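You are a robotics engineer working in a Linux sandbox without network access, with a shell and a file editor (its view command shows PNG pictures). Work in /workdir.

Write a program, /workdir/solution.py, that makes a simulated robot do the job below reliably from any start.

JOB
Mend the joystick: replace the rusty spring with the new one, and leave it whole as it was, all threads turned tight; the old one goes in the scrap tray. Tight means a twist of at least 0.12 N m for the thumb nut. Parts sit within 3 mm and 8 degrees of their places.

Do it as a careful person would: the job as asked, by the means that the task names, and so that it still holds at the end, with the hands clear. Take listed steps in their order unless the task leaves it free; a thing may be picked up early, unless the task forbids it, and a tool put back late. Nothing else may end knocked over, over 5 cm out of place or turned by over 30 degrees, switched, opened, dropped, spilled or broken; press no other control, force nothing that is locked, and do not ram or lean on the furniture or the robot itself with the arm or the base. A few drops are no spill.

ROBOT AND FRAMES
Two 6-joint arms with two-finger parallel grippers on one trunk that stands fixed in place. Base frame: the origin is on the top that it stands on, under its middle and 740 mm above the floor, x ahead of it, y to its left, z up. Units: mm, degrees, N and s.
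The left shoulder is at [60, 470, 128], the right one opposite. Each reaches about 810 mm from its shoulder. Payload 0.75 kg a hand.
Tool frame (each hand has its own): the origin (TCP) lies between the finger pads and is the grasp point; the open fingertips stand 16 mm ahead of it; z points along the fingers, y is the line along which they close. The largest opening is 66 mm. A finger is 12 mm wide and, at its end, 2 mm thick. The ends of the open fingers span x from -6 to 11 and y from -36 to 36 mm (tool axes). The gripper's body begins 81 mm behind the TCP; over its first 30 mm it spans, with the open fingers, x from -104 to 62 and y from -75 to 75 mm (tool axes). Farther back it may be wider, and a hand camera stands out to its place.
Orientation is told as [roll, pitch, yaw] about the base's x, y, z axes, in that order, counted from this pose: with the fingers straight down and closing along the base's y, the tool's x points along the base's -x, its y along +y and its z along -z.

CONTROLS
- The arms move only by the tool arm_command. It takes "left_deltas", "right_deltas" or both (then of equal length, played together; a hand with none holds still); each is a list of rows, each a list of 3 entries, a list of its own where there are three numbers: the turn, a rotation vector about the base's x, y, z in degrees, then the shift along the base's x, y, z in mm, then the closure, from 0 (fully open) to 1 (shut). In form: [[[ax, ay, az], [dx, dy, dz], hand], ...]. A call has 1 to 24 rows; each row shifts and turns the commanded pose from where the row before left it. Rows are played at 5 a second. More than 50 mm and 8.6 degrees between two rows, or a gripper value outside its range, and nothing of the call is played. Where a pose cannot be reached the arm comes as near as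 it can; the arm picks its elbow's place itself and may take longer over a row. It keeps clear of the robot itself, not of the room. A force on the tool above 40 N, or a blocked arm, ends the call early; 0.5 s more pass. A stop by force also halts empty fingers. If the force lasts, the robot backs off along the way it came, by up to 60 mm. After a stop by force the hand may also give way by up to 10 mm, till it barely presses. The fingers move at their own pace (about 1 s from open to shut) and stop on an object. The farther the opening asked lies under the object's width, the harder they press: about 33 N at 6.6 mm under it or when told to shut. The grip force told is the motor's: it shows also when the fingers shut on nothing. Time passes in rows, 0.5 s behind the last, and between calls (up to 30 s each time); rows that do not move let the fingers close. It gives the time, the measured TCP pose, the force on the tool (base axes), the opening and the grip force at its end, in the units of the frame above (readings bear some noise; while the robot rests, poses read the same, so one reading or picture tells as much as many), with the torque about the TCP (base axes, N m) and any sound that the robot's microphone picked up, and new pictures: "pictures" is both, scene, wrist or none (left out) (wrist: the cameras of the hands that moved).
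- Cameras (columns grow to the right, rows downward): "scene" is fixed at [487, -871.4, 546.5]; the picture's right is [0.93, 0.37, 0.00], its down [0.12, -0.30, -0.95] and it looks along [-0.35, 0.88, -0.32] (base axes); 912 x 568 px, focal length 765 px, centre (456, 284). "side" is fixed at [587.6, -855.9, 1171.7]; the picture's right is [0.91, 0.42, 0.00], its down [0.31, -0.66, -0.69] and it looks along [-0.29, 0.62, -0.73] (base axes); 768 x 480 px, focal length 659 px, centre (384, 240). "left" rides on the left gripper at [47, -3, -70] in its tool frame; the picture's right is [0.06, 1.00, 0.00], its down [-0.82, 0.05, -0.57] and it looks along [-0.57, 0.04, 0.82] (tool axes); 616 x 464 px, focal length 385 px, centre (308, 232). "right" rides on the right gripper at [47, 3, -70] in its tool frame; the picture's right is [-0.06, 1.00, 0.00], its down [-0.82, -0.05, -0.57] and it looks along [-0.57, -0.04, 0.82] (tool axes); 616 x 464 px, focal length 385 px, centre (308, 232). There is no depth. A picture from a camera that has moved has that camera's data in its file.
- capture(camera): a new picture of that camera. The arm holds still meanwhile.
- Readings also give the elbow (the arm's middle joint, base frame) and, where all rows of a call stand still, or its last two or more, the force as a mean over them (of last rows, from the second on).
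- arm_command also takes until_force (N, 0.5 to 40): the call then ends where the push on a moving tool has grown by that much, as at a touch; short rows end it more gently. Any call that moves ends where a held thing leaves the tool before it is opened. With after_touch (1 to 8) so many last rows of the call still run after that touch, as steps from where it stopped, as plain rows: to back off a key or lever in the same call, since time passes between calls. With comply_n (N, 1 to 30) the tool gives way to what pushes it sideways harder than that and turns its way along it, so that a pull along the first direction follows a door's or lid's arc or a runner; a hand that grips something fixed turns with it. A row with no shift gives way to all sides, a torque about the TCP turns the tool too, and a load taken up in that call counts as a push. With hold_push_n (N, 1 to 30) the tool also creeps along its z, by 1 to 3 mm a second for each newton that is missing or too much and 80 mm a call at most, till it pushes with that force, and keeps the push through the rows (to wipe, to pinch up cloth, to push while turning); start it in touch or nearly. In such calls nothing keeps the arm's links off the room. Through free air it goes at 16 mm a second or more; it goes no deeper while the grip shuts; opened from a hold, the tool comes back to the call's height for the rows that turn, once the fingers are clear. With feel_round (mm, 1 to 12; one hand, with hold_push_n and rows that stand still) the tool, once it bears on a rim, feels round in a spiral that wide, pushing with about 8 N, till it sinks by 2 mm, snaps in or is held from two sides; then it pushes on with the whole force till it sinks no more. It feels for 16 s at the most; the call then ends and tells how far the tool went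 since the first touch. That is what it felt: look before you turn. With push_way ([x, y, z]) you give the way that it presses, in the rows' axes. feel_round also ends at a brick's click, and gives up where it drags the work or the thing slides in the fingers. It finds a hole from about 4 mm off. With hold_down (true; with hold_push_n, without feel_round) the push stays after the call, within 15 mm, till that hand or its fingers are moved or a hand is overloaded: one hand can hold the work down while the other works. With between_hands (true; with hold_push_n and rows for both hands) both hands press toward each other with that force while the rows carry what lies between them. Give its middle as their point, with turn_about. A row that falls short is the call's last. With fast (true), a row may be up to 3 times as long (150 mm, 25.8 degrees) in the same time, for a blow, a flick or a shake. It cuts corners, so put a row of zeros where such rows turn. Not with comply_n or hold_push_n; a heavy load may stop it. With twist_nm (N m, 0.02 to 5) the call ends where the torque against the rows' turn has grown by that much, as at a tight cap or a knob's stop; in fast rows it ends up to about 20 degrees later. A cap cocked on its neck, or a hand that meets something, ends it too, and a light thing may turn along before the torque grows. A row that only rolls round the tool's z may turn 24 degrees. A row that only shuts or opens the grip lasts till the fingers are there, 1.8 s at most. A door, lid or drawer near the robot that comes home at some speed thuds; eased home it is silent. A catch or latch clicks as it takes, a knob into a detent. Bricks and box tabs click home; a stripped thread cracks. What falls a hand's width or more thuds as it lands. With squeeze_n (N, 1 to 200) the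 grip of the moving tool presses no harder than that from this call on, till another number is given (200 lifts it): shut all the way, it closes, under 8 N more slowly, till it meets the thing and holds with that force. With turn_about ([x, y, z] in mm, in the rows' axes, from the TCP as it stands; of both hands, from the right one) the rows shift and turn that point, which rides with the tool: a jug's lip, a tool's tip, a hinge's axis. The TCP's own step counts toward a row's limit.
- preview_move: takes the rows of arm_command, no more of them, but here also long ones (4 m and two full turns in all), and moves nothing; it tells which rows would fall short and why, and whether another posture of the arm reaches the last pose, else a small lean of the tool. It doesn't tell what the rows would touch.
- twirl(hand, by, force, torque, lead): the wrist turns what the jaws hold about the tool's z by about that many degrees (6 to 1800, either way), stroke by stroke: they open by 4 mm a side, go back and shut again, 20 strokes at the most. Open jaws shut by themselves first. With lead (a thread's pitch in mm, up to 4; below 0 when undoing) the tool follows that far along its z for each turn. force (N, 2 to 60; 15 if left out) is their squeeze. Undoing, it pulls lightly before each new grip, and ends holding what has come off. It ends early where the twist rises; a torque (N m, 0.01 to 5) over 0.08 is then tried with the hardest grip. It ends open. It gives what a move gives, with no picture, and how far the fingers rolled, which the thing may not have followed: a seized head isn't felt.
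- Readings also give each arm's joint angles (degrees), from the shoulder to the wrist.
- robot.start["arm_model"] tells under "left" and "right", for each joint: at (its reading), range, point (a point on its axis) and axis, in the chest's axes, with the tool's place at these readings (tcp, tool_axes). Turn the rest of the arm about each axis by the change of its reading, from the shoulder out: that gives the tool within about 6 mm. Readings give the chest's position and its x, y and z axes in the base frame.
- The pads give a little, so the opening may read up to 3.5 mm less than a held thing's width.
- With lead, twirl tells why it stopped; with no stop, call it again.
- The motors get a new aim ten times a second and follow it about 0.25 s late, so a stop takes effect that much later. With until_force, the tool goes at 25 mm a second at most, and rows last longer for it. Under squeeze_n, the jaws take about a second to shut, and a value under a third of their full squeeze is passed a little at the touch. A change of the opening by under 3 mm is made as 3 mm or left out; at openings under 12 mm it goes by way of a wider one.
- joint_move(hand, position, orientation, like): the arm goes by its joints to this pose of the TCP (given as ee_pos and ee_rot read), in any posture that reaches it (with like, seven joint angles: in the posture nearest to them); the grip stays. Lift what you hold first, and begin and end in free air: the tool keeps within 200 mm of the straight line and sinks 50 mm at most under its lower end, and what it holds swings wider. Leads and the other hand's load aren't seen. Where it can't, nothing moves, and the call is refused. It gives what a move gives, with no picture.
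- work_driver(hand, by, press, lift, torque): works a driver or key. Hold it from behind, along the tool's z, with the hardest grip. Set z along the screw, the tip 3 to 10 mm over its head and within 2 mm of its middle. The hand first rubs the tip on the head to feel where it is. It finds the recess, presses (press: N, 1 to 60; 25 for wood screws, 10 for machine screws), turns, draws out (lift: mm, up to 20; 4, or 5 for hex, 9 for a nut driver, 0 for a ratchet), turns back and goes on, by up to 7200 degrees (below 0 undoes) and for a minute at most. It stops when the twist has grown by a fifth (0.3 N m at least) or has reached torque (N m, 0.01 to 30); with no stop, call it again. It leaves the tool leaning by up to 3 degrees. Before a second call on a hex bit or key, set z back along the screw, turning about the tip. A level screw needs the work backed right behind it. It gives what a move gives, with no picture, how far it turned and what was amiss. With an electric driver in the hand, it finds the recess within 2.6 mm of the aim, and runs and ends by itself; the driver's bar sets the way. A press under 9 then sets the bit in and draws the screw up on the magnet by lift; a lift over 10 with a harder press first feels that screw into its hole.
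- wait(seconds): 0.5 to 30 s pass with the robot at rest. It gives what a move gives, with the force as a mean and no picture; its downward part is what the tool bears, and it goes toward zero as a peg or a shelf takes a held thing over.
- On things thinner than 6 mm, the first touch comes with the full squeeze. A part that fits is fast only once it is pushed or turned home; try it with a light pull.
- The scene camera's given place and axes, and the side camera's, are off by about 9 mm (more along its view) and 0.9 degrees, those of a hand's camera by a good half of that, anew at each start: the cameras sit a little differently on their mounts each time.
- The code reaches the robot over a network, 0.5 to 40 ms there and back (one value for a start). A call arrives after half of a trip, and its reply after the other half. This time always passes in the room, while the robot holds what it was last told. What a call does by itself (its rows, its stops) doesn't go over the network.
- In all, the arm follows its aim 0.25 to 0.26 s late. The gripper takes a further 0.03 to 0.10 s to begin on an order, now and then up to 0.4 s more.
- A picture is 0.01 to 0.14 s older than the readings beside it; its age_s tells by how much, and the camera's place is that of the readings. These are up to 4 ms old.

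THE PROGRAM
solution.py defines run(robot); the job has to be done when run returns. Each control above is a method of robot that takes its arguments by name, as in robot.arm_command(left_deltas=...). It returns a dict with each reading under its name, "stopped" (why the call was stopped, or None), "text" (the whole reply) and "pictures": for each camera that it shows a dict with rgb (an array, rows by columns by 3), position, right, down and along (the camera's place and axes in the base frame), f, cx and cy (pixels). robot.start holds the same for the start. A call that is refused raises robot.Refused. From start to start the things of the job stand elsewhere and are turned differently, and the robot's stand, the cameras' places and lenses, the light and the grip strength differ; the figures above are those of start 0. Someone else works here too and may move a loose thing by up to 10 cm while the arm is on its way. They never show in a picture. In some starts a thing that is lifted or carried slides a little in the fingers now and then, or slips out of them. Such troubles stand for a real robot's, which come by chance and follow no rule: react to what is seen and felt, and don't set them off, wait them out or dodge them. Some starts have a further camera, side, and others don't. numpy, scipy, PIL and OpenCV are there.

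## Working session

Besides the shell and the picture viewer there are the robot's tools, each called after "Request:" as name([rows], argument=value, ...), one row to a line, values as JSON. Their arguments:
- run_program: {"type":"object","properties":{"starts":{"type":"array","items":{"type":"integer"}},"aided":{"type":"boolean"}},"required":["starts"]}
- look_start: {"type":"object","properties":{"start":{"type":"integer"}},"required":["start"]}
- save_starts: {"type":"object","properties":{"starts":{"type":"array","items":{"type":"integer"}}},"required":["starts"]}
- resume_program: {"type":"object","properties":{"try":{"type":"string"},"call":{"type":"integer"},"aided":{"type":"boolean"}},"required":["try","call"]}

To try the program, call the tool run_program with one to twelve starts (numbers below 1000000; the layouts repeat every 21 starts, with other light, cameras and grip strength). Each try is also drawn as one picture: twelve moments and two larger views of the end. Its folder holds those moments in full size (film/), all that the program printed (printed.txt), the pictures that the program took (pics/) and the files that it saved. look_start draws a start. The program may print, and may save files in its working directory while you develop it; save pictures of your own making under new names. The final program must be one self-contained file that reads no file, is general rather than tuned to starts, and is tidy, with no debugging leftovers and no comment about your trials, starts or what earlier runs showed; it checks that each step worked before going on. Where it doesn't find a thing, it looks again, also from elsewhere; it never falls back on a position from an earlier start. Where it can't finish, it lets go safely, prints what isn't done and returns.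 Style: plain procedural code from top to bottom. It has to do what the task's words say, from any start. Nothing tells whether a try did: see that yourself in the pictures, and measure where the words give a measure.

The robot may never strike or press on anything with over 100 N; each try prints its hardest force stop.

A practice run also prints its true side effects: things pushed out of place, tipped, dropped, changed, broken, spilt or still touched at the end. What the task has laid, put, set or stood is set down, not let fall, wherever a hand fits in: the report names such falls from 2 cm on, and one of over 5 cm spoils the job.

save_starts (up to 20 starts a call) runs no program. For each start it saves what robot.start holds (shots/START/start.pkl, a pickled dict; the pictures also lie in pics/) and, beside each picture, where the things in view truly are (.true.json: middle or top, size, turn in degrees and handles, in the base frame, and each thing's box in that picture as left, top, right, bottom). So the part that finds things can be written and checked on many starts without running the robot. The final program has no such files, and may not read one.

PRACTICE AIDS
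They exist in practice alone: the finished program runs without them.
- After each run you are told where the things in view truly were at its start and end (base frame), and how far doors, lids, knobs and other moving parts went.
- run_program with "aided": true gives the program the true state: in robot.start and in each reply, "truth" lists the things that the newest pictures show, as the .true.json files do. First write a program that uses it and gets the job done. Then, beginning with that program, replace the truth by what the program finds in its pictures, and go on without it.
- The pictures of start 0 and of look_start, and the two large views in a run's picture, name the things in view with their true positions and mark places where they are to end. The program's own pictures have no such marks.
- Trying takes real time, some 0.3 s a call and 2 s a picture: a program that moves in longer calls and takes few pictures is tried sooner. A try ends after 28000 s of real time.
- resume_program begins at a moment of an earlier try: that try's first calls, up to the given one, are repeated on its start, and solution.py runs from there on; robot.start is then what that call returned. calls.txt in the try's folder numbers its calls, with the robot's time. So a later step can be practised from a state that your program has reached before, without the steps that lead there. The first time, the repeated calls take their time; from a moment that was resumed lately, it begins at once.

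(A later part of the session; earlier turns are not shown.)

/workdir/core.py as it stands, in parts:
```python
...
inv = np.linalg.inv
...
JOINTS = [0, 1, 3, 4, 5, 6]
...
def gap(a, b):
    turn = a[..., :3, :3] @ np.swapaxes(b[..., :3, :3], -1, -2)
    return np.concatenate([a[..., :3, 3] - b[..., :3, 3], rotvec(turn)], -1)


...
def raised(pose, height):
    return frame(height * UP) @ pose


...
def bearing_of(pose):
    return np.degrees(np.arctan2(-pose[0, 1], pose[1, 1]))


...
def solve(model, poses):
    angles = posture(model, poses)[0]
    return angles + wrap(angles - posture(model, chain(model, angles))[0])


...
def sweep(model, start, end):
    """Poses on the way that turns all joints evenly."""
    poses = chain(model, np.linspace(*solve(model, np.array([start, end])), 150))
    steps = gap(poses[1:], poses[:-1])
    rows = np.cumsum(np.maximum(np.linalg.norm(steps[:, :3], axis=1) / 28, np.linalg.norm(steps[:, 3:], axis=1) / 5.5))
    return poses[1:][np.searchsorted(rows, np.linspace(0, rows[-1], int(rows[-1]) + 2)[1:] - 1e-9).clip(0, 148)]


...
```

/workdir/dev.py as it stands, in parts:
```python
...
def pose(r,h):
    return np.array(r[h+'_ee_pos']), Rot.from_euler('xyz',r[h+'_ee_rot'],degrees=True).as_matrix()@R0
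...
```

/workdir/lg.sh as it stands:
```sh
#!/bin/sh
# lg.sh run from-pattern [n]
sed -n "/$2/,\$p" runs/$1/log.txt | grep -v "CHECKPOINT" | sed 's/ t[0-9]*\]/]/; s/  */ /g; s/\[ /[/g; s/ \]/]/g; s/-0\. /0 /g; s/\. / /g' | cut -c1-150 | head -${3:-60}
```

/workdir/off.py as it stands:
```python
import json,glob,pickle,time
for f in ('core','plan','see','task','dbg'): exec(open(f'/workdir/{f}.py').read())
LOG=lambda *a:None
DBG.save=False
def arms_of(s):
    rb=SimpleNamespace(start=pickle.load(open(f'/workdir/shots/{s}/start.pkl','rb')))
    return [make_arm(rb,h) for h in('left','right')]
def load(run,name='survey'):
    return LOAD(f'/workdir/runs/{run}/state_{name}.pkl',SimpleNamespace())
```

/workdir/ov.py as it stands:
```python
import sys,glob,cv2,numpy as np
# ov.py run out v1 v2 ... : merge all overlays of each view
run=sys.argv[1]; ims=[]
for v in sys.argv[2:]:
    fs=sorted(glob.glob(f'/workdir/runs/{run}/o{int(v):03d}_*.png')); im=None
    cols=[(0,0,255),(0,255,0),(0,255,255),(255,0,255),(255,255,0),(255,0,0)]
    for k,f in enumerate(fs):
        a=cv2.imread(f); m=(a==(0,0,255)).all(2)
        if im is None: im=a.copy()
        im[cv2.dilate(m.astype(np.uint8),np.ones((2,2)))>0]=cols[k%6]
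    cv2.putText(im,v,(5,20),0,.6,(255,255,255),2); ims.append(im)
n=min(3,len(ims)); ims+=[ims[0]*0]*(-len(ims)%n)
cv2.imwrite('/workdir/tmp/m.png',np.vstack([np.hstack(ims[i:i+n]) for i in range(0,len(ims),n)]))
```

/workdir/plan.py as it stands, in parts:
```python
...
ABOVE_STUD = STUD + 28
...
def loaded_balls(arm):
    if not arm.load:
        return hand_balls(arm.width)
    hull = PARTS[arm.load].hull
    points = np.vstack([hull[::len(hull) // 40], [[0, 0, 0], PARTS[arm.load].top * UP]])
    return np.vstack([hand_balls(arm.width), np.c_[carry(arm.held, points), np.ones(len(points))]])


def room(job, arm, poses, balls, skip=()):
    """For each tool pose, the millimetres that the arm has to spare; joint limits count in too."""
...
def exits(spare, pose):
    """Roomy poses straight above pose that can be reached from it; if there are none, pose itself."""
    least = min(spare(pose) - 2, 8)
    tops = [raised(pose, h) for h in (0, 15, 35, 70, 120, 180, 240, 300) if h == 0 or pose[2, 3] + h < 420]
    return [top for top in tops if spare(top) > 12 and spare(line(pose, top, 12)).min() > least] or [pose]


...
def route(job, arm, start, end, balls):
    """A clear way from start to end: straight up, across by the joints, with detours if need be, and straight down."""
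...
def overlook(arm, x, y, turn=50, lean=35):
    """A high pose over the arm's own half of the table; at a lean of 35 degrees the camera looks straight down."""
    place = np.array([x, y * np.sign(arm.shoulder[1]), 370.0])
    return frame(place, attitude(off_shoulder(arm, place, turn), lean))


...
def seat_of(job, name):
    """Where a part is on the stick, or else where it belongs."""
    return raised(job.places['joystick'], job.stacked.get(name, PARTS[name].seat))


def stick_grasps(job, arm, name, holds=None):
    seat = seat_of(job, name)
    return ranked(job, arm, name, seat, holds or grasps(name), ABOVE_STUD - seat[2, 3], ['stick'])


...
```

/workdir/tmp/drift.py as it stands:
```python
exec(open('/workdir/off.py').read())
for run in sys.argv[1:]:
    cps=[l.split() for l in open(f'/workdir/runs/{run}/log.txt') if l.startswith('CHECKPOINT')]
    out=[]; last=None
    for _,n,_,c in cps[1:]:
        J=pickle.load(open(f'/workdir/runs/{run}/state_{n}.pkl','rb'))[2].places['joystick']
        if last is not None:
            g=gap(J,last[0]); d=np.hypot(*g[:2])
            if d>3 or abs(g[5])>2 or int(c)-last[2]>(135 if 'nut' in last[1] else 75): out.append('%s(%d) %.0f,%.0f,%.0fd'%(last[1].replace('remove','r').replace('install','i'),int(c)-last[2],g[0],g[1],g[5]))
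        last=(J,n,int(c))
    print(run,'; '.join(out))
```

View /workdir/runs/034_start15/film.png

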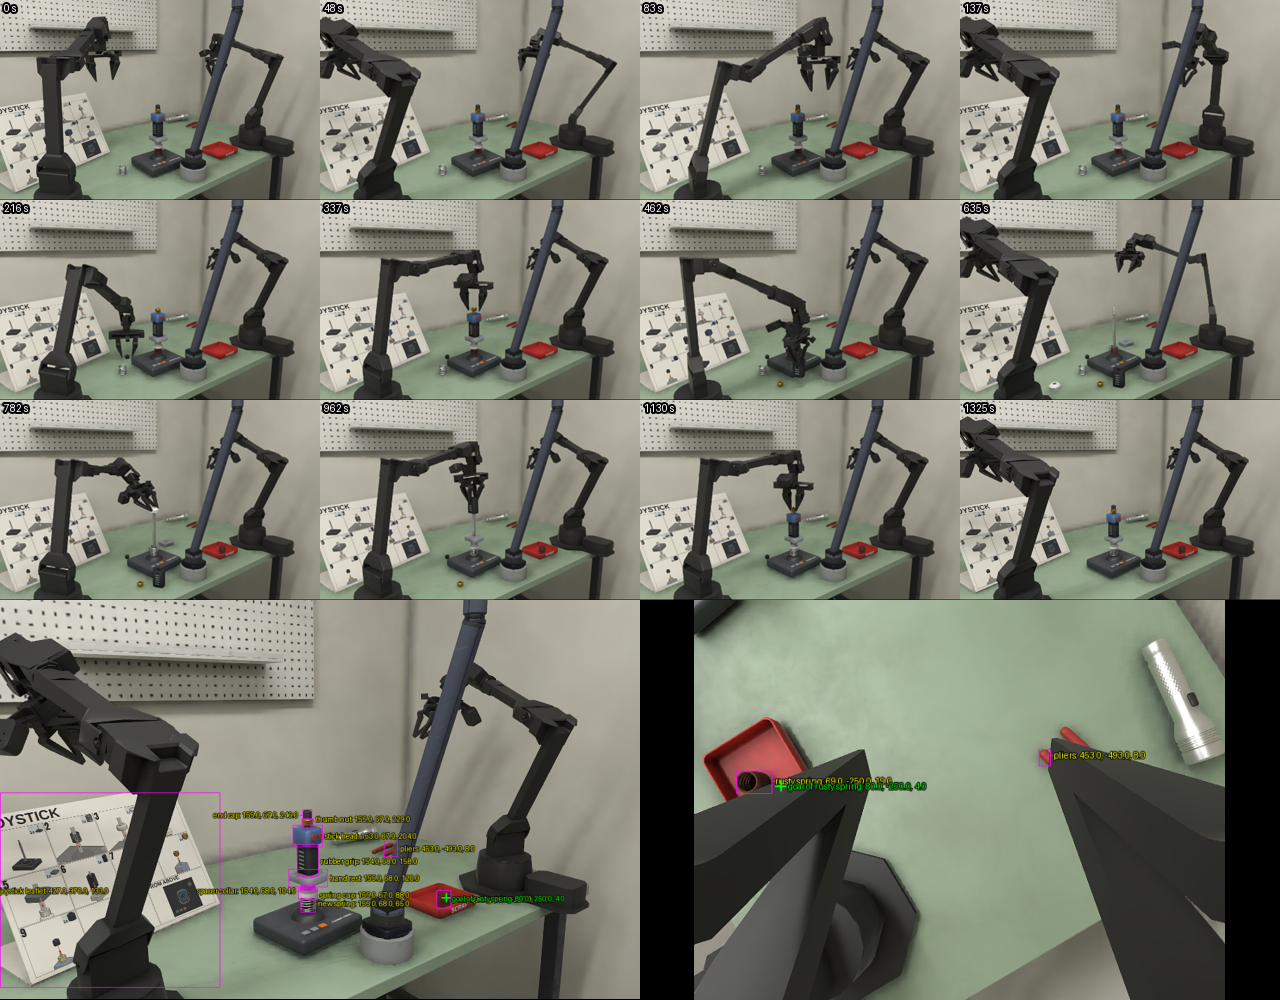

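```bash
cd /workdir && ./lg.sh 034_start9 "===== install rest" 60 | cut -c1-260; grep -n "preview" runs/034_start9/log.txt | head; python3 - <<'E'
exec(open('off.py').read())
job=load('034_start9','install_rest')
for n,p in job.places.items(): print(n,p[:3,3],round(bearing_of(p)))
print(job.stacked,[a.hand for a in job.arms])
E
cat tmp/c2.py
```

```text
[l c752 v95] ===== install rest
[l c759 v96] spot rest [0.81, 0.82] [-0.1 0.2 -1.6 -0.3 0.3 0.2]
[l c765 v96] closed on rest width 54.8 miss [0.4 -0.2 0.7 -0.1 0.1 0.1] F [-0.6 0.6 -0.2]
[l c767 v97] hold rest [0.97, 0.98] [0.1 0.1 -1.6 0.1 0.1 -0.1]
[l c767 v97] no route to [161.2 100.7 291.9] 0 room [55.6 27.]
Traceback (most recent call last):
 File "solution.py", line 1583, in run
 persist(job, step, name)
 ~~~~~~~^^^^^^^^^^^^^^^^^
 File "solution.py", line 1518, in persist
 return step(job, name)
 File "solution.py", line 1483, in install
 put_on(job, arm)
 ~~~~~~^^^^^^^^^^
 File "solution.py", line 1388, in put_on
 turn = come_over_stick(job, arm, name, [upright((0, 0, 0), yaw) @ before for yaw in yaws]) @ inv(before)
 ~~~~~~~~~~~~~~~^^^^^^^^^^^^^^^^^^^^^^^^^^^^^^^^^^^^^^^^^^^^^^^^^^^^^^^^^^^^^^^^^^^^
 File "solution.py", line 1236, in come_over_stick
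 raise Trouble('the joystick could not be reached')
<run_path>.Trouble: the joystick could not be reached
joystick [152.5 100.9   0. ] 90
tray [222.6 400.2  -0. ] 90
cap [294.4  53.6  -0. ] 120
nut [294.3 143.7   0. ] 60
head [204.9 253.3  -0. ] 20
grip [114.7 251.   -0. ] 40
rest [-119.8  287.6   -0. ] -40
old spring [211.1 399.9   3.7] -135
{'new spring': 50, 'cup': 80, 'collar': 96} ['left', 'right']
exec(open('/workdir/off.py').read())
ims=[]
def show(job):
    h=((job.clutter==0)*(GRID[...,2]+3)).max(2)
    im=cv2.applyColorMap((h*0.9).astype(np.uint8),cv2.COLORMAP_JET); im[h==0]=255
    for b in robot_blocks(job)+thing_blocks(job): im[(beside(b,GRID[:,:,0])<0)&(b.bottom<0)]=120
    im=cv2.resize(im,None,fx=4,fy=4,interpolation=0)
    for n in range(-200,600,100): cv2.putText(im,str(n),(2,int((n+210)/1.5)),0,.4,(0,0,0))
    for n in range(-600,630,100): cv2.putText(im,str(n),(int((n+630)/1.5),12),0,.4,(0,0,0))
    return im
if __name__=='__main__':
  for r in ('029_start0','029_start3','029_start5'):
    job = load(r); calibrate(job)
    for a in job.arms: learn_table(job,a); print(a.table_green)
    t=time.time()
    print(find_loose(job,job.views,'tray'), find_loose(job,job.views,'new spring'), time.time()-t)
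    map_clutter(job); print(time.time()-t)
    ims.append(show(job))
  cv2.imwrite('tmp/m.png',np.vstack([np.hstack(ims[:2]),np.hstack([ims[2],ims[2]*0])]))
```

```bash
cd /workdir && cat > tmp/r9.py <<'E'
exec(open('/workdir/off.py').read())
job=load('034_start9','failed')
arm=job.arms[0]
print(arm.angles, arm.pose[:3,3], bearing_of(arm.pose))
before=inv(arm.held)
hs=stick_grasps(job,arm,'rest',[before]); seat=seat_of(job,'rest')
target=raised(seat@hs[0],ABOVE_STUD-seat[2,3])
print(solve(arm.model,target), target[:3,3])
balls=loaded_balls(arm)
spare=lambda p: room(job,arm,p,balls)
ups,downs=exits(spare,arm.pose),exits(spare,target)
print([(round(u[2,3]),round(float(spare(u)))) for u in ups],[(round(u[2,3]),round(float(spare(u)))) for u in downs])
for u in ups: print(solve(arm.model,u))
for u in ups[-2:]:
  for d in downs[-1:]:
    p=sweep(arm.model,u,d); print(spare(p).round())
for x in (300,260,340):
    print(route(job,arm,arm.pose,overlook(arm,x,420),balls) is not None, route(job,arm,overlook(arm,x,420),target,balls) is not None)
E
python3 tmp/r9.py
```

```text
[132.7  23.4 106.7   3.6  94.5   3.1] [-126.2  280.4   39.4] -130.0002580390726
[ 57.   16.7  66.1  41.1 117.9  70. ] [161.2 100.7 291.9]
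[(39, 56), (54, 54), (74, 54), (109, 54), (159, 54), (219, 14)] [(292, 27), (307, 42), (327, 23)]
[133.   24.  106.6   2.   93.5   2.4]
[133.   22.2 106.    2.   95.9   2.4]
[133.   19.9 105.    2.   99.1   2.5]
[133.   16.5 102.6   2.  104.9   2.8]
[133.   12.5  97.9   2.1 113.5   3.1]
[133.    9.6  90.2   2.4 124.2   3.6]
[ 36.  16.  -5. -20. -32. -15.  -2. -11. -26. -25.  -9.  14.  12.  15.  27.  39.  52.  57.  53.  42.  38.  43.  33.  23.]
[ 15.  15.  -7. -20. -32. -10.  -0. -14. -22. -15.   2.  20.  20.  20.  21.  21.  21.  22.  22.  22.  23.  23.  23.  23.]
True True
True True
True True
```

```bash
cd /workdir && grep -H "inspect new spring" runs/03[2-4]*/log.txt | sed 's/runs.//; s/.log.txt//; s/ t[0-9]*\]/]/; s/  */ /g' | cut -c1-110; ./lg.sh 034_start11 "===== install new spring" 75 | grep -v " down "
```

```text
032_start10:[l c563 v76] inspect new spring q 0.55 [-0.7 0.6 -2.1 -0.1 0.1 -0.1]
032_start4:[l c563 v76] inspect new spring q 0.55 [ 1.5 3.2 -1.5 -0.3 -0.1 0.1]
032_start4:[l c576 v78] inspect new spring q 0.57 [ 1.1 -1.4 -1.9 -0.2 -0.1 -0. ]
032_start4:[l c590 v80] inspect new spring q 0.53 [ 0.6 0.8 -1.9 -0.3 -0. -0. ]
032_start5:[l c587 v76] inspect new spring q 0.48 [ 0.3 0.9 -0.4 0.3 0.1 0. ]
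032_start7:[l c593 v76] inspect new spring q 0.54 [0.1 0.4 0.3 0.2 0.2 0.1]
032_start8:[l c598 v78] inspect new spring q 0.67 [ 0. 0.5 0. -0.1 0.1 -0. ]
032_start9:[r c597 v77] inspect new spring q 0.54 [ 0. 1.4 -0.1 0.1 -0.1 -0. ]
032_start9:[r c613 v79] inspect new spring q 0.55 [ 1.2 -1.5 0. 0.1 0. -0.1]
032_start9:[r c634 v81] inspect new spring q 0.60 [ 1.2 -1.8 -0.1 -0. 0.1 0. ]
032_start9:[r c655 v83] inspect new spring q 0.60 [ 0.7 -2. -0.2 -0. 0.1 -0. ]
032_start9:[r c676 v85] inspect new spring q 0.58 [-0.3 -1. -0.3 0.1 -0. -0. ]
034_start11:[l c596 v76] inspect new spring q 0.59 [-0.2 1.5 -2.1 -0. -0. 0. ]
034_start11:[l c613 v78] inspect new spring q 0.47 [ 0.1 1.2 4.9 -0.1 0.1 -0. ]
034_start11:[l c627 v80] inspect new spring q 0.52 [-0.7 -3.6 -1.9 -0.1 0.1 -0. ]
034_start11:[l c645 v82] inspect new spring q 0.49 [ 0.2 0.7 4.2 -0.1 0.1 -0. ]
034_start11:[l c659 v84] inspect new spring q 0.47 [ 0.5 0.2 2.5 -0.2 0.1 0. ]
034_start12:[l c630 v80] inspect new spring q 0.48 [ 0.4 0.4 1.1 -0.3 0.1 0.1]
034_start13:[r c623 v80] inspect new spring q 0.52 [-0.7 -0.2 -0.7 -0.1 0.2 -0.1]
034_start14:[l c581 v76] inspect new spring q 0.48 [ 1.5 -2.1 -0.6 -0. 0.1 -0.1]
034_start14:[l c600 v78] inspect new spring q 0.49 [ 0.6 1.2 -3. -0.1 0. -0. ]
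034_start15:[l c595 v76] inspect new spring q 0.52 [ 0.2 0.4 -1.3 -0. -0.1 -0. ]
034_start16:[l c615 v80] inspect new spring q 0.54 [ 1.5 -1. -1.3 0. 0. 0. ]
034_start16:[l c632 v82] inspect new spring q 0.53 [ 0.7 0.3 -0.5 -0.2 0.1 -0. ]
034_start17:[l c580 v76] inspect new spring q 0.58 [ 0.2 -0.1 0.2 -0.2 0.2 0. ]
034_start18:[l c589 v80] inspect new spring q 0.43 [ 0.3 0. -0.4 -0.1 0.1 0.1]
034_start2:[l c542 v74] inspect new spring q 0.51 [ 1.7 0.8 -2. -0.2 -0. 0.1]
034_start2:[l c557 v76] inspect new spring q 0.52 [ 0.1 0.9 -1.9 -0.2 -0. 0.1]
034_start6:[l c598 v79] inspect new spring q 0.53 [ 0.1 -0.2 -0.3 -0.4 -0.2 0. ]
034_start8:[l c591 v76] inspect new spring q 0.70 [ 0.3 0. 0.2 -0.3 0. 0.1]
034_start9:[r c596 v76] inspect new spring q 0.57 [ 0.8 -0.1 0.1 -0.1 0.1 0.1]
[l c535 v69] ===== install new spring
[l c549 v70] spot new spring [0.82, 0.8] [-0.9 0.4 -3.5 0 0 -0.]
[l c554 v70] closed on new spring width 28.8 miss [-0.5 0.3 0.1 0 0.3 -0.1] F [-0.7 0 1.6]
[l c556 v71] hold new spring [0.55, 0.74] [-0.1 -1 -3.8 -2.3 0 0.]
[l c565 v73] hold new spring [0.72, 0.7] [-0.5 0.4 -0.6 -0.1 0 0.]
[l c565 v73] stick 154 [0.94, 0.94] [-0.6 -0.2 -0.9 0 -0.1 -0.1]
[l c568 v74] hold new spring [0.54, 0.69] [0.2 1.1 0.1 2.3 0 -0.]
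[l c568 v74] stick hidden 85
[l c584 v75] hold new spring [0.57, 0.58] [0.1 -0.2 -0.6 -0.1 0 0.]
[l c584 v75] stick 422 [0.79, 0.79] [0.1 -0.1 -2.4 0 0 0.]
[l c596 v76] stick 432 [0.82, 0.82] [0.2 0.2 -2.4 0 0 -0.]
[l c596 v76] inspect new spring q 0.59 [-0.2 1.5 -2.1 0 0 0.]
[l c600 v76] closed on new spring width 28.8 miss [0.2 0.2 0.3 0.3 0.1 0.1] F [-0.8 -0.4 3.7]
[l c602 v77] hold new spring [0.42, 0.55] [-0.1 -0.9 -0.5 -2.3 0 0.]
[l c602 v77] stick 438 [0.78, 0.78] [0 -0.2 -2.3 0 0 0.]
[l c613 v78] stick 433 [0.77, 0.77] [0 0.4 -2.6 0 0 0.]
[l c613 v78] inspect new spring q 0.47 [0.1 1.2 4.9 -0.1 0.1 -0.]
[l c618 v78] closed on new spring width 28.8 miss [-0.6 0.3 1 -0.1 0.1 0.1] F [0.4 -0.3 -0.6]
[l c620 v79] hold new spring [0.36, 0.41] [0.1 0.3 -0.8 0 0 0.]
[l c620 v79] stick 445 [0.7, 0.7] [-0.2 -0.2 -2.5 0 0 -0.]
[l c627 v80] stick 432 [0.73, 0.73] [0.2 -0.1 -2.3 0 0 0.]
[l c627 v80] inspect new spring q 0.52 [-0.7 -3.6 -1.9 -0.1 0.1 -0.]
[l c632 v80] closed on new spring width 28.8 miss [0.2 -0.6 0.3 0 -0.3 0.] F [3.6 -5.1 2.9]
[l c634 v81] hold new spring [0.47, 0.45] [-0.1 0.1 -0.5 0 0 -0.]
[l c634 v81] stick 433 [0.69, 0.69] [0 0 -2.4 0 0 -0.]
[l c645 v82] stick 431 [0.75, 0.75] [0.2 -0.1 -2.6 0 0 0.]
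[l c645 v82] inspect new spring q 0.49 [0.2 0.7 4.2 -0.1 0.1 -0.]
[l c649 v82] closed on new spring width 28.8 miss [-0.9 0 0.2 -0.2 0.3 -0.2] F [0.2 -2.6 2.9]
[l c651 v83] hold new spring [0.5, 0.54] [0 -0.2 -0.4 -0.1 0 -0.]
[l c651 v83] stick 452 [0.72, 0.72] [-0.1 0.3 -2.4 0 0 0.]
[l c659 v84] stick 435 [0.76, 0.76] [-0.1 0 -2.6 0 0 -0.]
[l c659 v84] inspect new spring q 0.47 [0.5 0.2 2.5 -0.2 0.1 0.]
[l c660 v84] ===== install cup
[l c666 v85] spot cup [0.95, 0.95] [-0.2 0.2 -1.2 0 -0.1 0.]
[l c672 v85] closed on cup width 36.2 miss [0 -0.3 1.2 -0.2 0 0.] F [1.6 -3.3 0.6]
[l c674 v86] hold cup [0.95, 0.95] [-0.1 0 -1.7 -0.3 0 -0.]
[l c681 v88] hold cup [0.86, 0.86] [0 0 -0.1 -0.1 0 -0.]
[l c681 v88] stick 232 [0.91, 0.91] [-0.1 -0.1 -1.8 0 -0.1 0.]
[l c684 v89] hold cup [0.91, 0.91] [0 0 0.2 0.1 0 -0.]
[l c684 v89] stick hidden 82
[l c706 v90] stick 391 [0.83, 0.83] [0.1 0.1 -2.5 0 0.1 -0.1]
[l c706 v90] inspect cup q 0.75 [-0.3 0.3 2.1 0.1 -0.1 0.1]
```

```bash
cd /workdir && ls runs/034_start14 | grep -v "^o[0-9]\|^state" ; ls runs/034_start14/film runs/034_start14/pics | head -30; tail -3 runs/034_start14/calls.txt | cut -c1-300; cat tmp/body_main.py | head -3; ls runs/034_start14/film/*.json | head
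```

```text
calls.txt
film
film.png
log.pkl
log.txt
pics
printed.txt
solution.py
runs/034_start14/film:
00_0s.png
01_48s.png
02_84s.png
03_140s.png
04_226s.png
05_311s.png
06_478s.png
07_621s.png
08_767s.png
09_948s.png
10_1106s.png
11_1323s.png

runs/034_start14/pics:
000_left.json
000_left.png
000_right.json
000_right.png
000_scene.json
000_scene.png
000_side.json
000_side.png
006_left.json
006_left.png
012_left.json
012_left.png
017_left.json
017_left.png
022_left.json
1041 1319.3 s arm_command
1042 1321.6 s arm_command
1043 1322.8 s arm_command
import traceback
def run(robot):
    robot = Counted(robot)ls: cannot access 'runs/034_start14/film/*.json': No such file or directory
```

```bash
cd /workdir && cat > tmp/crop.py <<'E'
import sys,glob,cv2,numpy as np
# crop.py run:view ...  -> raw + overlay crops round the fingertips
ims=[]
for a in sys.argv[1:]:
    run,v=a.split(':'); fs=sorted(glob.glob(f'/workdir/runs/{run}/o{int(v):03d}_*.png'))
    cols=[(0,0,255),(0,255,0),(0,255,255),(255,0,255),(255,255,0),(255,0,0)]; im=None
    for k,f in enumerate(fs):
        a_=cv2.imread(f); m=(a_==(0,0,255)).all(2)
        if im is None: im=cv2.resize(a_[80:330,180:430],None,fx=2,fy=2,interpolation=cv2.INTER_CUBIC)
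        for y,x in zip(*np.nonzero(m[80:330,180:430])): im[2*y:2*y+2,2*x:2*x+2]=cols[k%6]
    cv2.putText(im,a,(5,20),0,.6,(255,255,255),2); ims.append(im)
n=min(3,len(ims)); ims+=[ims[0]*0]*(-len(ims)%n)
cv2.imwrite('/workdir/tmp/m.png',np.vstack([np.hstack(ims[i:i+n]) for i in range(0,len(ims),n)]))
E
python3 tmp/crop.py 034_start11:75 034_start11:78 034_start11:84 034_start14:76 034_start14:78 032_start10:76
```

```text
(no output)
```

View /workdir/tmp/m.png

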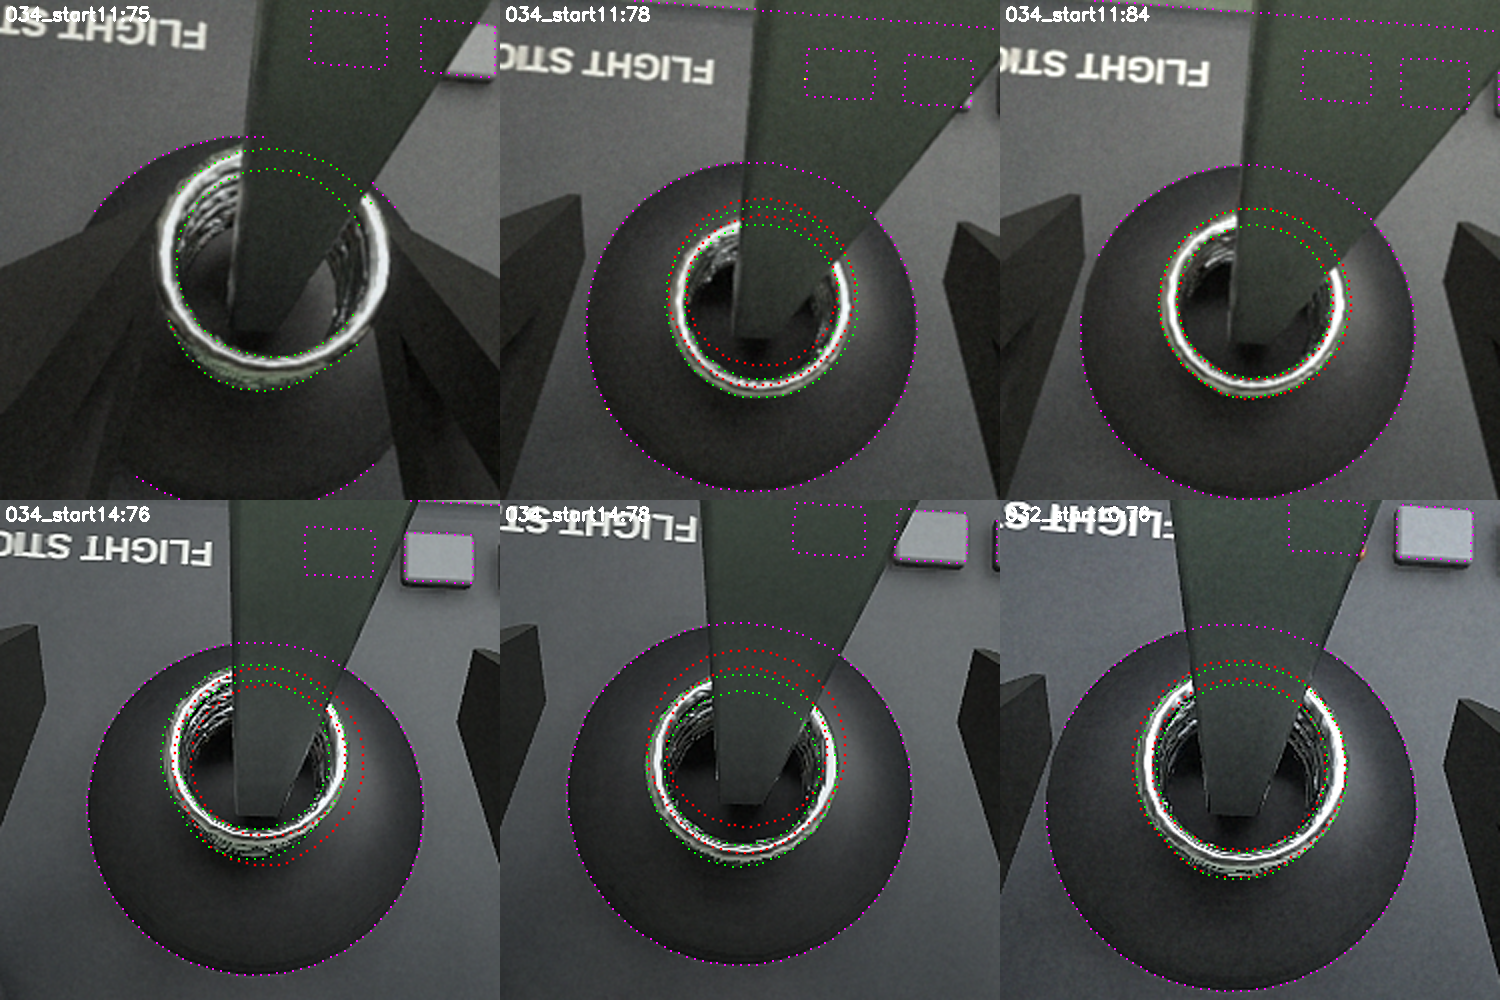

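```bash
cd /workdir && cat > tmp/st.py <<'E'
exec(open('/workdir/off.py').read())
for run in sys.argv[1:]:
    L=pickle.load(open(f'/workdir/runs/{run}/log.pkl','rb'))
    out=[]
    for a,b,c in zip(L,L[1:],L[2:]):
        h=b['hand']
        if a['hand']!=h: continue
        d=b[h+'_joint angles'][6]-a[h+'_joint angles'][6]
        if abs(d)>200:
            g=gap(b['pose'],a['pose'])[:3]
            out.append('%s%+.0f,%+.0f'%('C' if b[h+'_gripper_width']<25 else 'o',g[0],g[1]))
    print(run,' '.join(out))
E
python3 tmp/st.py 034_start15 034_start16 034_start11 034_start12 034_start18 034_start2; python3 tmp/drift.py $(ls runs | grep 034_)
python3 - <<'E'
exec(open('/workdir/off.py').read())
L=pickle.load(open('/workdir/runs/034_start15/log.pkl','rb'))
for i,(a,b) in enumerate(zip(L,L[1:])):
    h=b['hand']
    if a['hand']==h and abs(b[h+'_joint angles'][6]-a[h+'_joint angles'][6])>200 and b[h+'_gripper_width']<25 and i<300:
        print(i,'lead before',gap(a['aim'],L[i]['pose'])[:3],'dq',(np.array(b[h+'_joint angles'])-a[h+'_joint angles'])[JOINTS],'F',a[h+'_ft_force'],b[h+'_ft_force'],'close move',gap(a['pose'],L[i-1]['pose'])[:3])
E
```

```text
034_start15 C+3,+1 o-2,-4 C+5,+4 o-0,+0 C+3,+2 o+2,-2 C+2,+3 o+1,+1 C+0,-0 o+1,-2 C+0,-0 o-1,-1 C+1,+4 o+0,+1 C+1,-0 C-2,-1 o-0,-3 C-0,-0 o-1,-0 C-1,-0 o-1,-2 C-1,-0 o-2,-1 C-0,-0 o-3,-1 C-0,-0 o-1,-2 C-0,-1 o-2,-2
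034_start16 C-1,-0 o+0,-0 C+1,+1 o-0,-1 C+1,+0 o-0,+0 C+1,+1 o+0,-1 C+0,-0 o-0,+0 C+1,+0 o-1,-0 C+0,-0 o-1,-1 C+1,+0 C-1,-1 o+1,+0 C-0,+0 o+0,+1 C-1,-0 o-0,+2 C-1,+1 o+0,-0 C-1,-0 o+0,+0 C-2,+1 o-0,-1 C-1,-1 o-0,-2
034_start11 C+1,-0 o-0,-0 C+1,+0 o+0,-0 C+1,+0 o+0,-0 C+1,+0 o+1,-0 C-0,-0 o+0,-1 C-0,-0 o+1,+1 C+1,-0 o+0,-1 C+1,+0 C-1,-0 o-0,-1 C-0,-0 o-0,-1 C-1,-0 o+1,-0 C-0,+0 o-1,+0 C-1,-0 o-0,+1 C-1,-0 o+0,+1 C-1,-0 o-2,-2
034_start12 C+0,-0 o+0,-0 C-0,+0 o+0,-0 C+1,+0 o+0,+1 C-0,-0 o+3,-2 C+0,-0 o+1,-0 C+1,+0 o+0,+0 C+1,+1 o+1,+0 C-0,+0 C-1,-0 o+1,-0 C-2,-1 o-1,+0 C-0,-0 o+0,-1 C-1,-0 o-1,+2 C-1,-0 o-0,+1 C-0,-0 o-1,+0 C+1,-2 o-0,+1
034_start18 C+0,-1 o+0,+0 C+0,-0 o+1,-1 C+1,+1 o-0,-0 C+1,+0 o-0,-1 C+0,+0 o-1,-1 C-0,-0 o-1,-0 C+3,+2 o-1,+2 C+1,+1 C-1,-0 o+0,-0 C-0,-0 o+0,+2 C-2,-0 o+1,+0 C-1,-1 o+1,-0 C-0,-0 o-0,+1 C-1,+0 o+1,-1 C-2,-2 o-2,-2
034_start2 C+0,+0 o-0,-1 C+0,+0 o-0,-2 C+1,-0 o+0,+0 C+0,+0 o-1,+2 C+1,-0 o-1,+1 C+2,+2 o-1,+0 C+1,-0 o+1,+0 C+0,+0 C-1,-0 o+1,-0 C-1,-0 o+0,+0 C-1,-1 o+1,+1 C-2,-0 o+0,+1 C-1,-0 o-1,+0 C-1,-0 o-1,+1 C-2,-1 o-1,-1
034_start11 i_newspring(125) -0,-0,-0d; i_grip(93) 1,2,0d
034_start12 i_nut(131) -2,4,-3d
034_start13 i_grip(84) -0,5,-1d; i_head(127) -1,1,-0d; i_nut(112) -2,4,-1d
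034_start14 i_newspring(76) 1,-1,-0d; i_grip(79) -1,0,0d
034_start15 r_nut(117) 5,16,8d; i_grip(95) 1,2,0d
034_start16 i_newspring(78) -1,-1,0d; i_nut(112) -2,3,-1d
034_start17 i_nut(125) -8,7,-5d
034_start18 r_nut(102) 0,4,1d; i_grip(78) 0,2,0d
034_start2 r_nut(97) -0,3,1d
034_start6 
034_start8 r_nut(107) 1,7,3d; i_rest(155) 2,1,0d; i_nut(109) -2,5,-1d
034_start9 i_collar(102) -0,0,0d
135 lead before [ 4.9  1.3 10.9] dq [ -0.3   0.4  -0.6  -0.1   0.9 318.1] F [-0.5, 6.8, 0.5] [1.5, -2.2, 3.8] close move [-1.  -0.5 -0.1]
144 lead before [10.   5.1 17.5] dq [ -0.7   0.   -0.3   0.    1.2 318.4] F [-1.4, -0.8, -0.5] [-2.4, 11.1, -9.3] close move [ 0.1 -0.1 -0. ]
155 lead before [ 7.7  3.2 13.3] dq [ -0.5   0.2  -0.6   0.1   1.1 318.7] F [-0.5, 0.8, 0.3] [1.4, -2.1, 1.3] close move [-0.1 -0.1  0. ]
163 lead before [ 7.2  5.  13.8] dq [ -0.4   0.   -0.2   0.2   0.9 318.5] F [-0.5, -1.1, 0.1] [-1.2, 3.7, 0.8] close move [ 0.1 -0.  -0. ]
173 lead before [5.4 1.2 6.3] dq [  0.    0.1  -0.4  -0.1   0.3 318.9] F [-1.8, 7.5, 0.6] [-1.8, 8.4, -0.2] close move [-0.4 -0.3  0. ]
184 lead before [3.7 0.7 6.2] dq [ -0.1   0.2  -0.3   0.3   0.3 318.2] F [1.0, 1.4, -0.2] [0.0, 4.5, 0.7] close move [ 1.5 -0.4  0. ]
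193 lead before [5.5 5.1 9.4] dq [ -0.5  -0.2   0.2   0.4   0.7 317.8] F [1.8, -6.5, 1.8] [0.2, -1.3, 3.5] close move [-0.   0.5 -0. ]
202 lead before [8.1 3.1 8.4] dq [ -0.3   0.   -0.1   0.4  -0.1 318.6] F [-1.6, 4.7, -0.6] [-0.1, -6.5, 4.5] close move [ 0.3 -0.1  1.9]
```

```bash
cd /workdir && ./lg.sh 034_start8 "===== install rest" 62; echo; ./lg.sh 034_start13 "===== install head" 50
```

```text
[l c708 v89] ===== install rest
[l c715 v90] spot rest [0.8, 0.81] [-0.1 0.2 -0.6 0.1 0 0.1]
[l c722 v90] closed on rest width 54.9 miss [0.2 -0.2 -0.8 0 -0.3 -0.1] F [-3 4.9 3.]
[l c724 v91] hold rest [0.98, 0.98] [-0.1 0.2 -0.6 0.1 0 0.1]
[l c731 v93] hold rest [0.08, 0.35] [-1.3 -2.6 -1.6 2.3 -0.2 0.2]
[l c731 v93] stick 173 [0.94, 0.93] [-0.4 0.2 -0.5 0 0 -0.]
[l c734 v94] hold rest [0.36, 0.38] [0 0.2 -0.3 -0.2 -0.1 0.2]
[l c734 v94] stick hidden 0
[l c735 v94] down 250.0 [0.2 0 0.8 -0.1 0 0.2] F [-0.9 -4.9 3.7]
[l c736 v94] down 242.5 [-0.7 -0.4 -1.2 -0.2 -0.2 -0.1] F [-0.3 -4.1 2.9]
[l c737 v94] down 227.4 [-0.6 0.5 1.2 -0.2 0 -0.1] F [0.1 -2.7 4.4]
[l c740 v94] down 217.5 [-1.1 0.3 2.4 -0.3 -0.4 -0.1] F [-5.9 1.2 14.]
[l c743 v95] hold rest [0.56, 0.56] [0.2 0.5 -0.9 -0.1 -0.1 0.]
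[l c743 v95] stick hidden 20
[l c749 v95] down 217.5 [-0.5 -0.5 1.8 -0.2 0 2.5] F [-4.5 -4.7 9.8]
[l c751 v95] down 210.0 [-0.2 0.3 8.9 -1.4 -0.6 2.3] F [-7.1 5.9 27.8]
[l c754 v96] hold rest [0.46, 0.46] [0.3 0.4 -1.1 0 0 0.]
[l c760 v96] down 217.5 [0.1 0.1 0.7 0 0.1 -0.] F [-3.7 -4 7.]
[l c762 v96] down 210.0 [-0.1 0.6 7.9 -1.1 -0.5 -0.3] F [-11.2 -1.7 24.5]
[l c765 v97] hold rest [0.55, 0.47] [-0.2 -0.3 0.6 0 0 0.1]
[l c770 v97] down 210.0 [-0.1 -0.1 8.7 -1.2 -0.8 2.2] F [-11.2 3 22.1]
[l c773 v98] hold rest [0.5, 0.51] [-0.2 -0.6 1 -0.1 0 0.1]
[l c779 v98] down 217.5 [-0.8 1.2 2.2 -0.2 -0.1 -2.8] F [-9.2 -2 9.1]
[l c782 v99] hold rest [0.46, 0.42] [0 0.2 -0.4 -0.1 0 0.1]
[l c788 v99] down 217.5 [-0.6 -0.2 1.5 -0.1 -0.4 -0.3] F [-6.6 -4.4 13.5]
[l c790 v99] down 210.0 [-0.3 0.6 8.9 -1.4 -0.4 -0.1] F [-9.2 3.7 27.1]
[l c793 v100] hold rest [0.58, 0.58] [-0.1 -0.3 0.4 -0.1 0.1 0.2]
[l c798 v100] down 210.0 [0.1 -1.7 10.6 -1.8 -0.8 1.9] F [-9.7 0.6 17.5]
[l c801 v101] hold rest [0.58, 0.55] [-0.1 -0.1 0.2 -0.1 0 -0.1]
[l c807 v101] down 217.5 [0 -0.6 2.4 -0.2 -0.2 -2.9] F [-5.7 1.4 10.4]
[l c810 v102] hold rest [0.48, 0.46] [0 0 0 -0.1 0 0.]
[l c816 v102] down 217.5 [2.4 -0.8 3.2 -0.6 -0.3 -0.1] F [-9.1 -4.1 12.7]
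[l c819 v103] hold rest [0.58, 0.56] [-0.1 -0.3 0.4 -0.1 0 0.1]
[l c825 v103] down 217.5 [1.1 1.5 3.4 -0.4 -0.2 2.3] F [-6.7 4.7 8.9]
[l c828 v104] hold rest [0.49, 0.47] [0 -0.1 0.1 -0.1 0 -0.1]
[l c834 v104] down 217.5 [0 2 3.2 0.1 -0.3 -2.7] F [-7 5.6 10.]
[l c837 v105] hold rest [0.44, 0.36] [0 0.1 -0.2 -0.1 0 0.]
[l c843 v105] down 217.5 [-0.9 0.8 1.5 -0.3 -0.4 -0.1] F [-3.2 -5.3 9.1]
[l c844 v105] down 210.0 [-1.5 0.4 -4.4 0.3 0.4 0.] F [-2.2 -2.8 4.]
[l c845 v105] down 191.6 [-0.4 -0.8 -0.6 -0.1 0.3 -0.2] F [-3.4 -5.9 6.1]
[l c846 v105] down 177.0 [-0.3 -0.6 0.1 -0.3 0 -0.2] F [-2.1 -7.8 4.9]
[l c847 v105] down 163.1 [-0.4 -0.7 -0.2 -0.1 -0.3 -0.3] F [-2.7 -4.4 3.9]
[l c848 v105] down 148.9 [-0.4 -0.7 0.1 0.1 -0.2 -0.] F [-3.5 -4.5 3.7]
[l c849 v105] down 135.1 [-0.2 -0.6 0.6 -0.5 0.1 -0.1] F [-3.7 -9.5 5.8]
[l c850 v105] down 121.6 [-0.2 -0.2 -0.3 -0.2 0 0.] F [-4.5 -7.4 6.]
[l c851 v105] down 111 [0 -0.2 5.2 -0.5 -0.3 0.2] F [-7.5 -4 13.2]
[l c854 v106] hold rest [0.28, 0.75] [1.4 2.6 -4.1 -2.2 -0.1 -0.6]
[l c854 v106] stick 232 [0.95, 0.95] [3.2 -1.8 -0.4 0 0 0.5]
[l c858 v106] down 111 [0.3 0.9 1.4 0.2 -0.2 2.6] F [-4 1.1 3.5]
[l c862 v107] stick 358 [0.85, 0.85] [0.4 1.6 -0.5 0 0 -0.2]
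[l c862 v107] inspect rest q 0.97 [0.3 0.1 0.3 -0.3 -0.1 2.7]
[l c863 v107] ===== install grip
[l c872 v108] spot grip [0.92, 0.92] [0.2 0.1 -0.8 0.3 0.4 0.1]
[l c879 v108] closed on grip width 28.2 miss [0.1 -0.3 0.4 -0.1 -0.1 0.] F [-0.8 -2.7 2.4]
[l c881 v109] hold grip [0.48, 0.48] [0.3 -0.5 0.1 -0.1 0.1 0.]
[l c888 v111] hold grip [0.5, 0.47] [0.5 -0.1 0 -0.1 0.1 0.1]
[l c888 v111] stick 181 [0.8, 0.8] [0.6 -0.2 -0.9 0.1 0 0.1]
[l c891 v112] hold grip [0.56, 0.56] [0.1 0 0 0 -0.1 0.]
[l c891 v112] stick 131 [0.89, 0.89] [0 -0.2 -0.4 0 0 -0.]
[l c893 v112] down 250.0 [-0.4 0.3 0.1 0.3 0.2 0.] F [-1.9 9.3 -7.7]
[l c894 v112] down 242.5 [0.1 -1.3 -3.4 0.3 0 -0.] F [3.7 -11.1 6.]
[l c895 v112] down 225.1 [-0.1 -0.7 -0.3 -0.3 0 -0.1] F [1.6 -11.2 4.5]

[l c872 v110] ===== install head
[r c888 v111] spot head [0.5, 0.97] [-0.2 3.2 -0.4 0.1 0 0.2]
[r c895 v111] closed on head width 42.9 miss [-0.3 0.3 0.4 0.1 0 0.2] F [0.1 -3.6 -0.1]
[r c897 v112] hold head [0.79, 0.77] [0.3 0.9 -0.7 0 0.1 -0.]
[r c904 v113] hold head [0.86, 0.85] [0 0 0.5 -0.4 0.1 0.1]
[r c908 v113] set down head [1 0.2 0.6 0.3 -0.5 0.4] F [0.9 0.1 3.9]
[r c913 v114] spot head [1.0, 1.0] [-0.1 -0.5 -0.5 -0.4 0 0.5]
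[l c926 v115] spot head [1.0, 1.0] [-0.3 0.8 -0.4 0.1 0 -0.1]
[l c936 v115] closed on head width 42.9 miss [1 -1.3 1.5 -0.5 0 0.2] F [-2.4 7.5 0.2]
[l c938 v116] hold head [1.0, 1.0] [-0.3 0 -0.3 0 0.1 -0.3]
[l c945 v117] hold head [1.0, 1.0] [0 0 0.1 -0.1 0 -0.]
[l c947 v117] set down head [0.1 1.3 -0.6 0.2 -0.2 0.2] F [0.9 -0.5 7.2]
[l c951 v118] spot head [1.0, 1.0] [-0.1 -0.2 -0.3 -0.1 0 0.2]
[l c956 v119] spot head [0.92, 0.92] [0.2 -0.2 -0.3 -0.1 0 0.]
[l c963 v119] closed on head width 42.9 miss [0.7 -0.6 0.1 -0.1 -0.1 -0.1] F [0 6.1 1.5]
[l c965 v120] hold head [0.78, 0.8] [-0.2 0.6 -0.1 0.5 0 0.1]
[l c973 v122] hold head [0.86, 0.85] [0.1 0 -0.1 -0.1 -0.1 -0.]
[l c973 v122] stick 169 [0.81, 0.78] [-0.6 0.8 -0.2 -0.1 -0.1 -0.]
[l c976 v123] hold head [0.81, 0.81] [0 0 0.1 0.1 0 -0.]
[l c976 v123] stick hidden 88
[l c977 v123] down 250.0 [0.1 -0.7 -0.6 -0.1 0.4 -0.3] F [2 -12.9 6.5]
[l c979 v123] down 242.5 [0.1 1.9 2.5 -0.3 0 0.3] F [-1 6.7 -5.2]
[l c982 v124] hold head [0.81, 0.82] [0 0 0 0 0 -0.]
[l c982 v124] stick hidden 90
[l c986 v124] down 242.5 [0.7 -0.9 -4.7 0.5 0.1 2.5] F [3.7 -12.8 4.5]
[l c987 v124] down 223.8 [0.4 0.4 0.1 -0.2 0.1 0.2] F [2.7 -13.3 4.6]
[l c989 v124] down 217.5 [-0.2 0.3 0 0 0.3 0.] F [2.1 -10.2 3.7]
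[l c991 v124] down 210.0 [0 -0.6 1.5 -0.3 0.1 0.1] F [-1.8 8.3 -4.8]
[l c992 v124] down 210.0 [0 -0.6 1.3 -0.1 -0.1 -0.2] F [1.1 -3.9 2.2]
[l c993 v124] down 197.3 [-0.1 -0.6 -2.3 0.2 0.1 -0.1] F [3.1 -17.3 5.1]
[l c994 v124] down 187 [0.1 -0.4 0.6 -0.4 0 0.3] F [3.6 -18.4 5.3]
[l c998 v125] stick hidden 111
[l c998 v125] inspect head q 0.89 [0.6 0 -0.4 -0.3 0.1 0.1]
[l c999 v125] ===== install nut
[l c1005 v126] spot nut [0.97, 0.97] [-0.4 0.1 1.8 0 0 -0.]
[l c1008 v126] closed on nut width 19.6 miss [-0.9 -0.1 0.1 0 0.2 0.1] F [0.4 0.3 2.2]
[l c1010 v127] hold nut [0.9, 0.9] [-0.1 0.5 0.4 0.1 0 0.]
[l c1015 v128] hold nut [0.82, 0.89] [0.1 -0.3 0.4 0.1 0 0.]
[l c1015 v128] stick 226 [0.93, 0.93] [-0.8 -1.4 -0.7 0.1 -0.1 0.1]
[l c1018 v129] hold nut [0.93, 0.9] [0 0.1 -0.1 0 0 0.]
[l c1018 v129] stick 223 [0.98, 0.98] [-0.3 -0.2 -0.3 0 -0.1 0.]
[l c1019 v129] down 250.0 [0 -0.1 -0.6 0.1 0 0.] F [1.2 -13.4 5.5]
[l c1020 v129] down 242.5 [-0.2 0.4 0.3 0 0.3 -0.1] F [1.4 -14 4.8]
[l c1021 v129] down 228.8 [0.4 0.9 0.2 0 -0.1 0.1] F [2.6 -12 4.5]
[l c1022 v129] down 226.0 [0.6 0.4 1.4 -0.2 -0.2 0.1] F [3.4 -11.3 8.8]
[l c1027 v130] stick 243 [0.98, 0.98] [0.2 0.6 -0.6 0 -0.2 0.]
[l c1027 v130] inspect nut q 0.97 [-0.2 0.4 7.9 -0.2 0 -0.]
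[l c1032 v131] stick 275 [0.93, 0.94] [0 1.4 -0.8 0 -0.2 -0.2]
[l c1032 v131] inspect nut q 0.81 [1.4 0.4 7.7 -0.2 0 0.2]
[l c1034 v131] nut grip miss [-0.7 0.5 0.1 0.2 -0.2 -0.1] width 19.8 z 244.4
```

```bash
cd /workdir && python3 ov.py 034_start8 91 93 94 95 105 106 && python3 -c "
import cv2
a=cv2.imread('/workdir/tmp/m.png'); cv2.imwrite('/workdir/tmp/m.png',cv2.resize(a,None,fx=.85,fy=.85,interpolation=cv2.INTER_AREA))"; grep -h " hold " runs/034*/log.txt | python3 -c "
import sys,re,collections
import numpy as np
d=collections.defaultdict(list)
for l in sys.stdin:
    m=re.search(r'hold (.*?) \[([\d.]+), ([\d.]+)\] \[(.*)\]',l); d[m[1]].append([float(m[2]),float(m[3])]+[float(x) for x in m[4].split()])
for k,v in d.items():
    v=np.array(v); q=v[:,:2].max(1); print(k,len(v),np.percentile(q,[2,10,50]).round(2),'far used',(v[:,1]>v[:,0]+.07).sum(),'big',(np.abs(v[:,2:6]).max(1)>2).sum())
"
```

```text
cap 58 [0.87 0.9  1.  ] far used 0 big 15
nut 59 [0.77 0.82 0.91] far used 3 big 0
head 65 [0.71 0.77 0.82] far used 1 big 1
grip 82 [0.48 0.52 0.58] far used 7 big 6
rest 72 [0.41 0.51 0.92] far used 2 big 8
collar 64 [0.52 0.66 1.  ] far used 0 big 9
cup 61 [0.6  0.71 0.9 ] far used 1 big 1
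old spring 24 [0.64 0.68 0.84] far used 1 big 1
new spring 65 [0.42 0.48 0.69] far used 17 big 15
```

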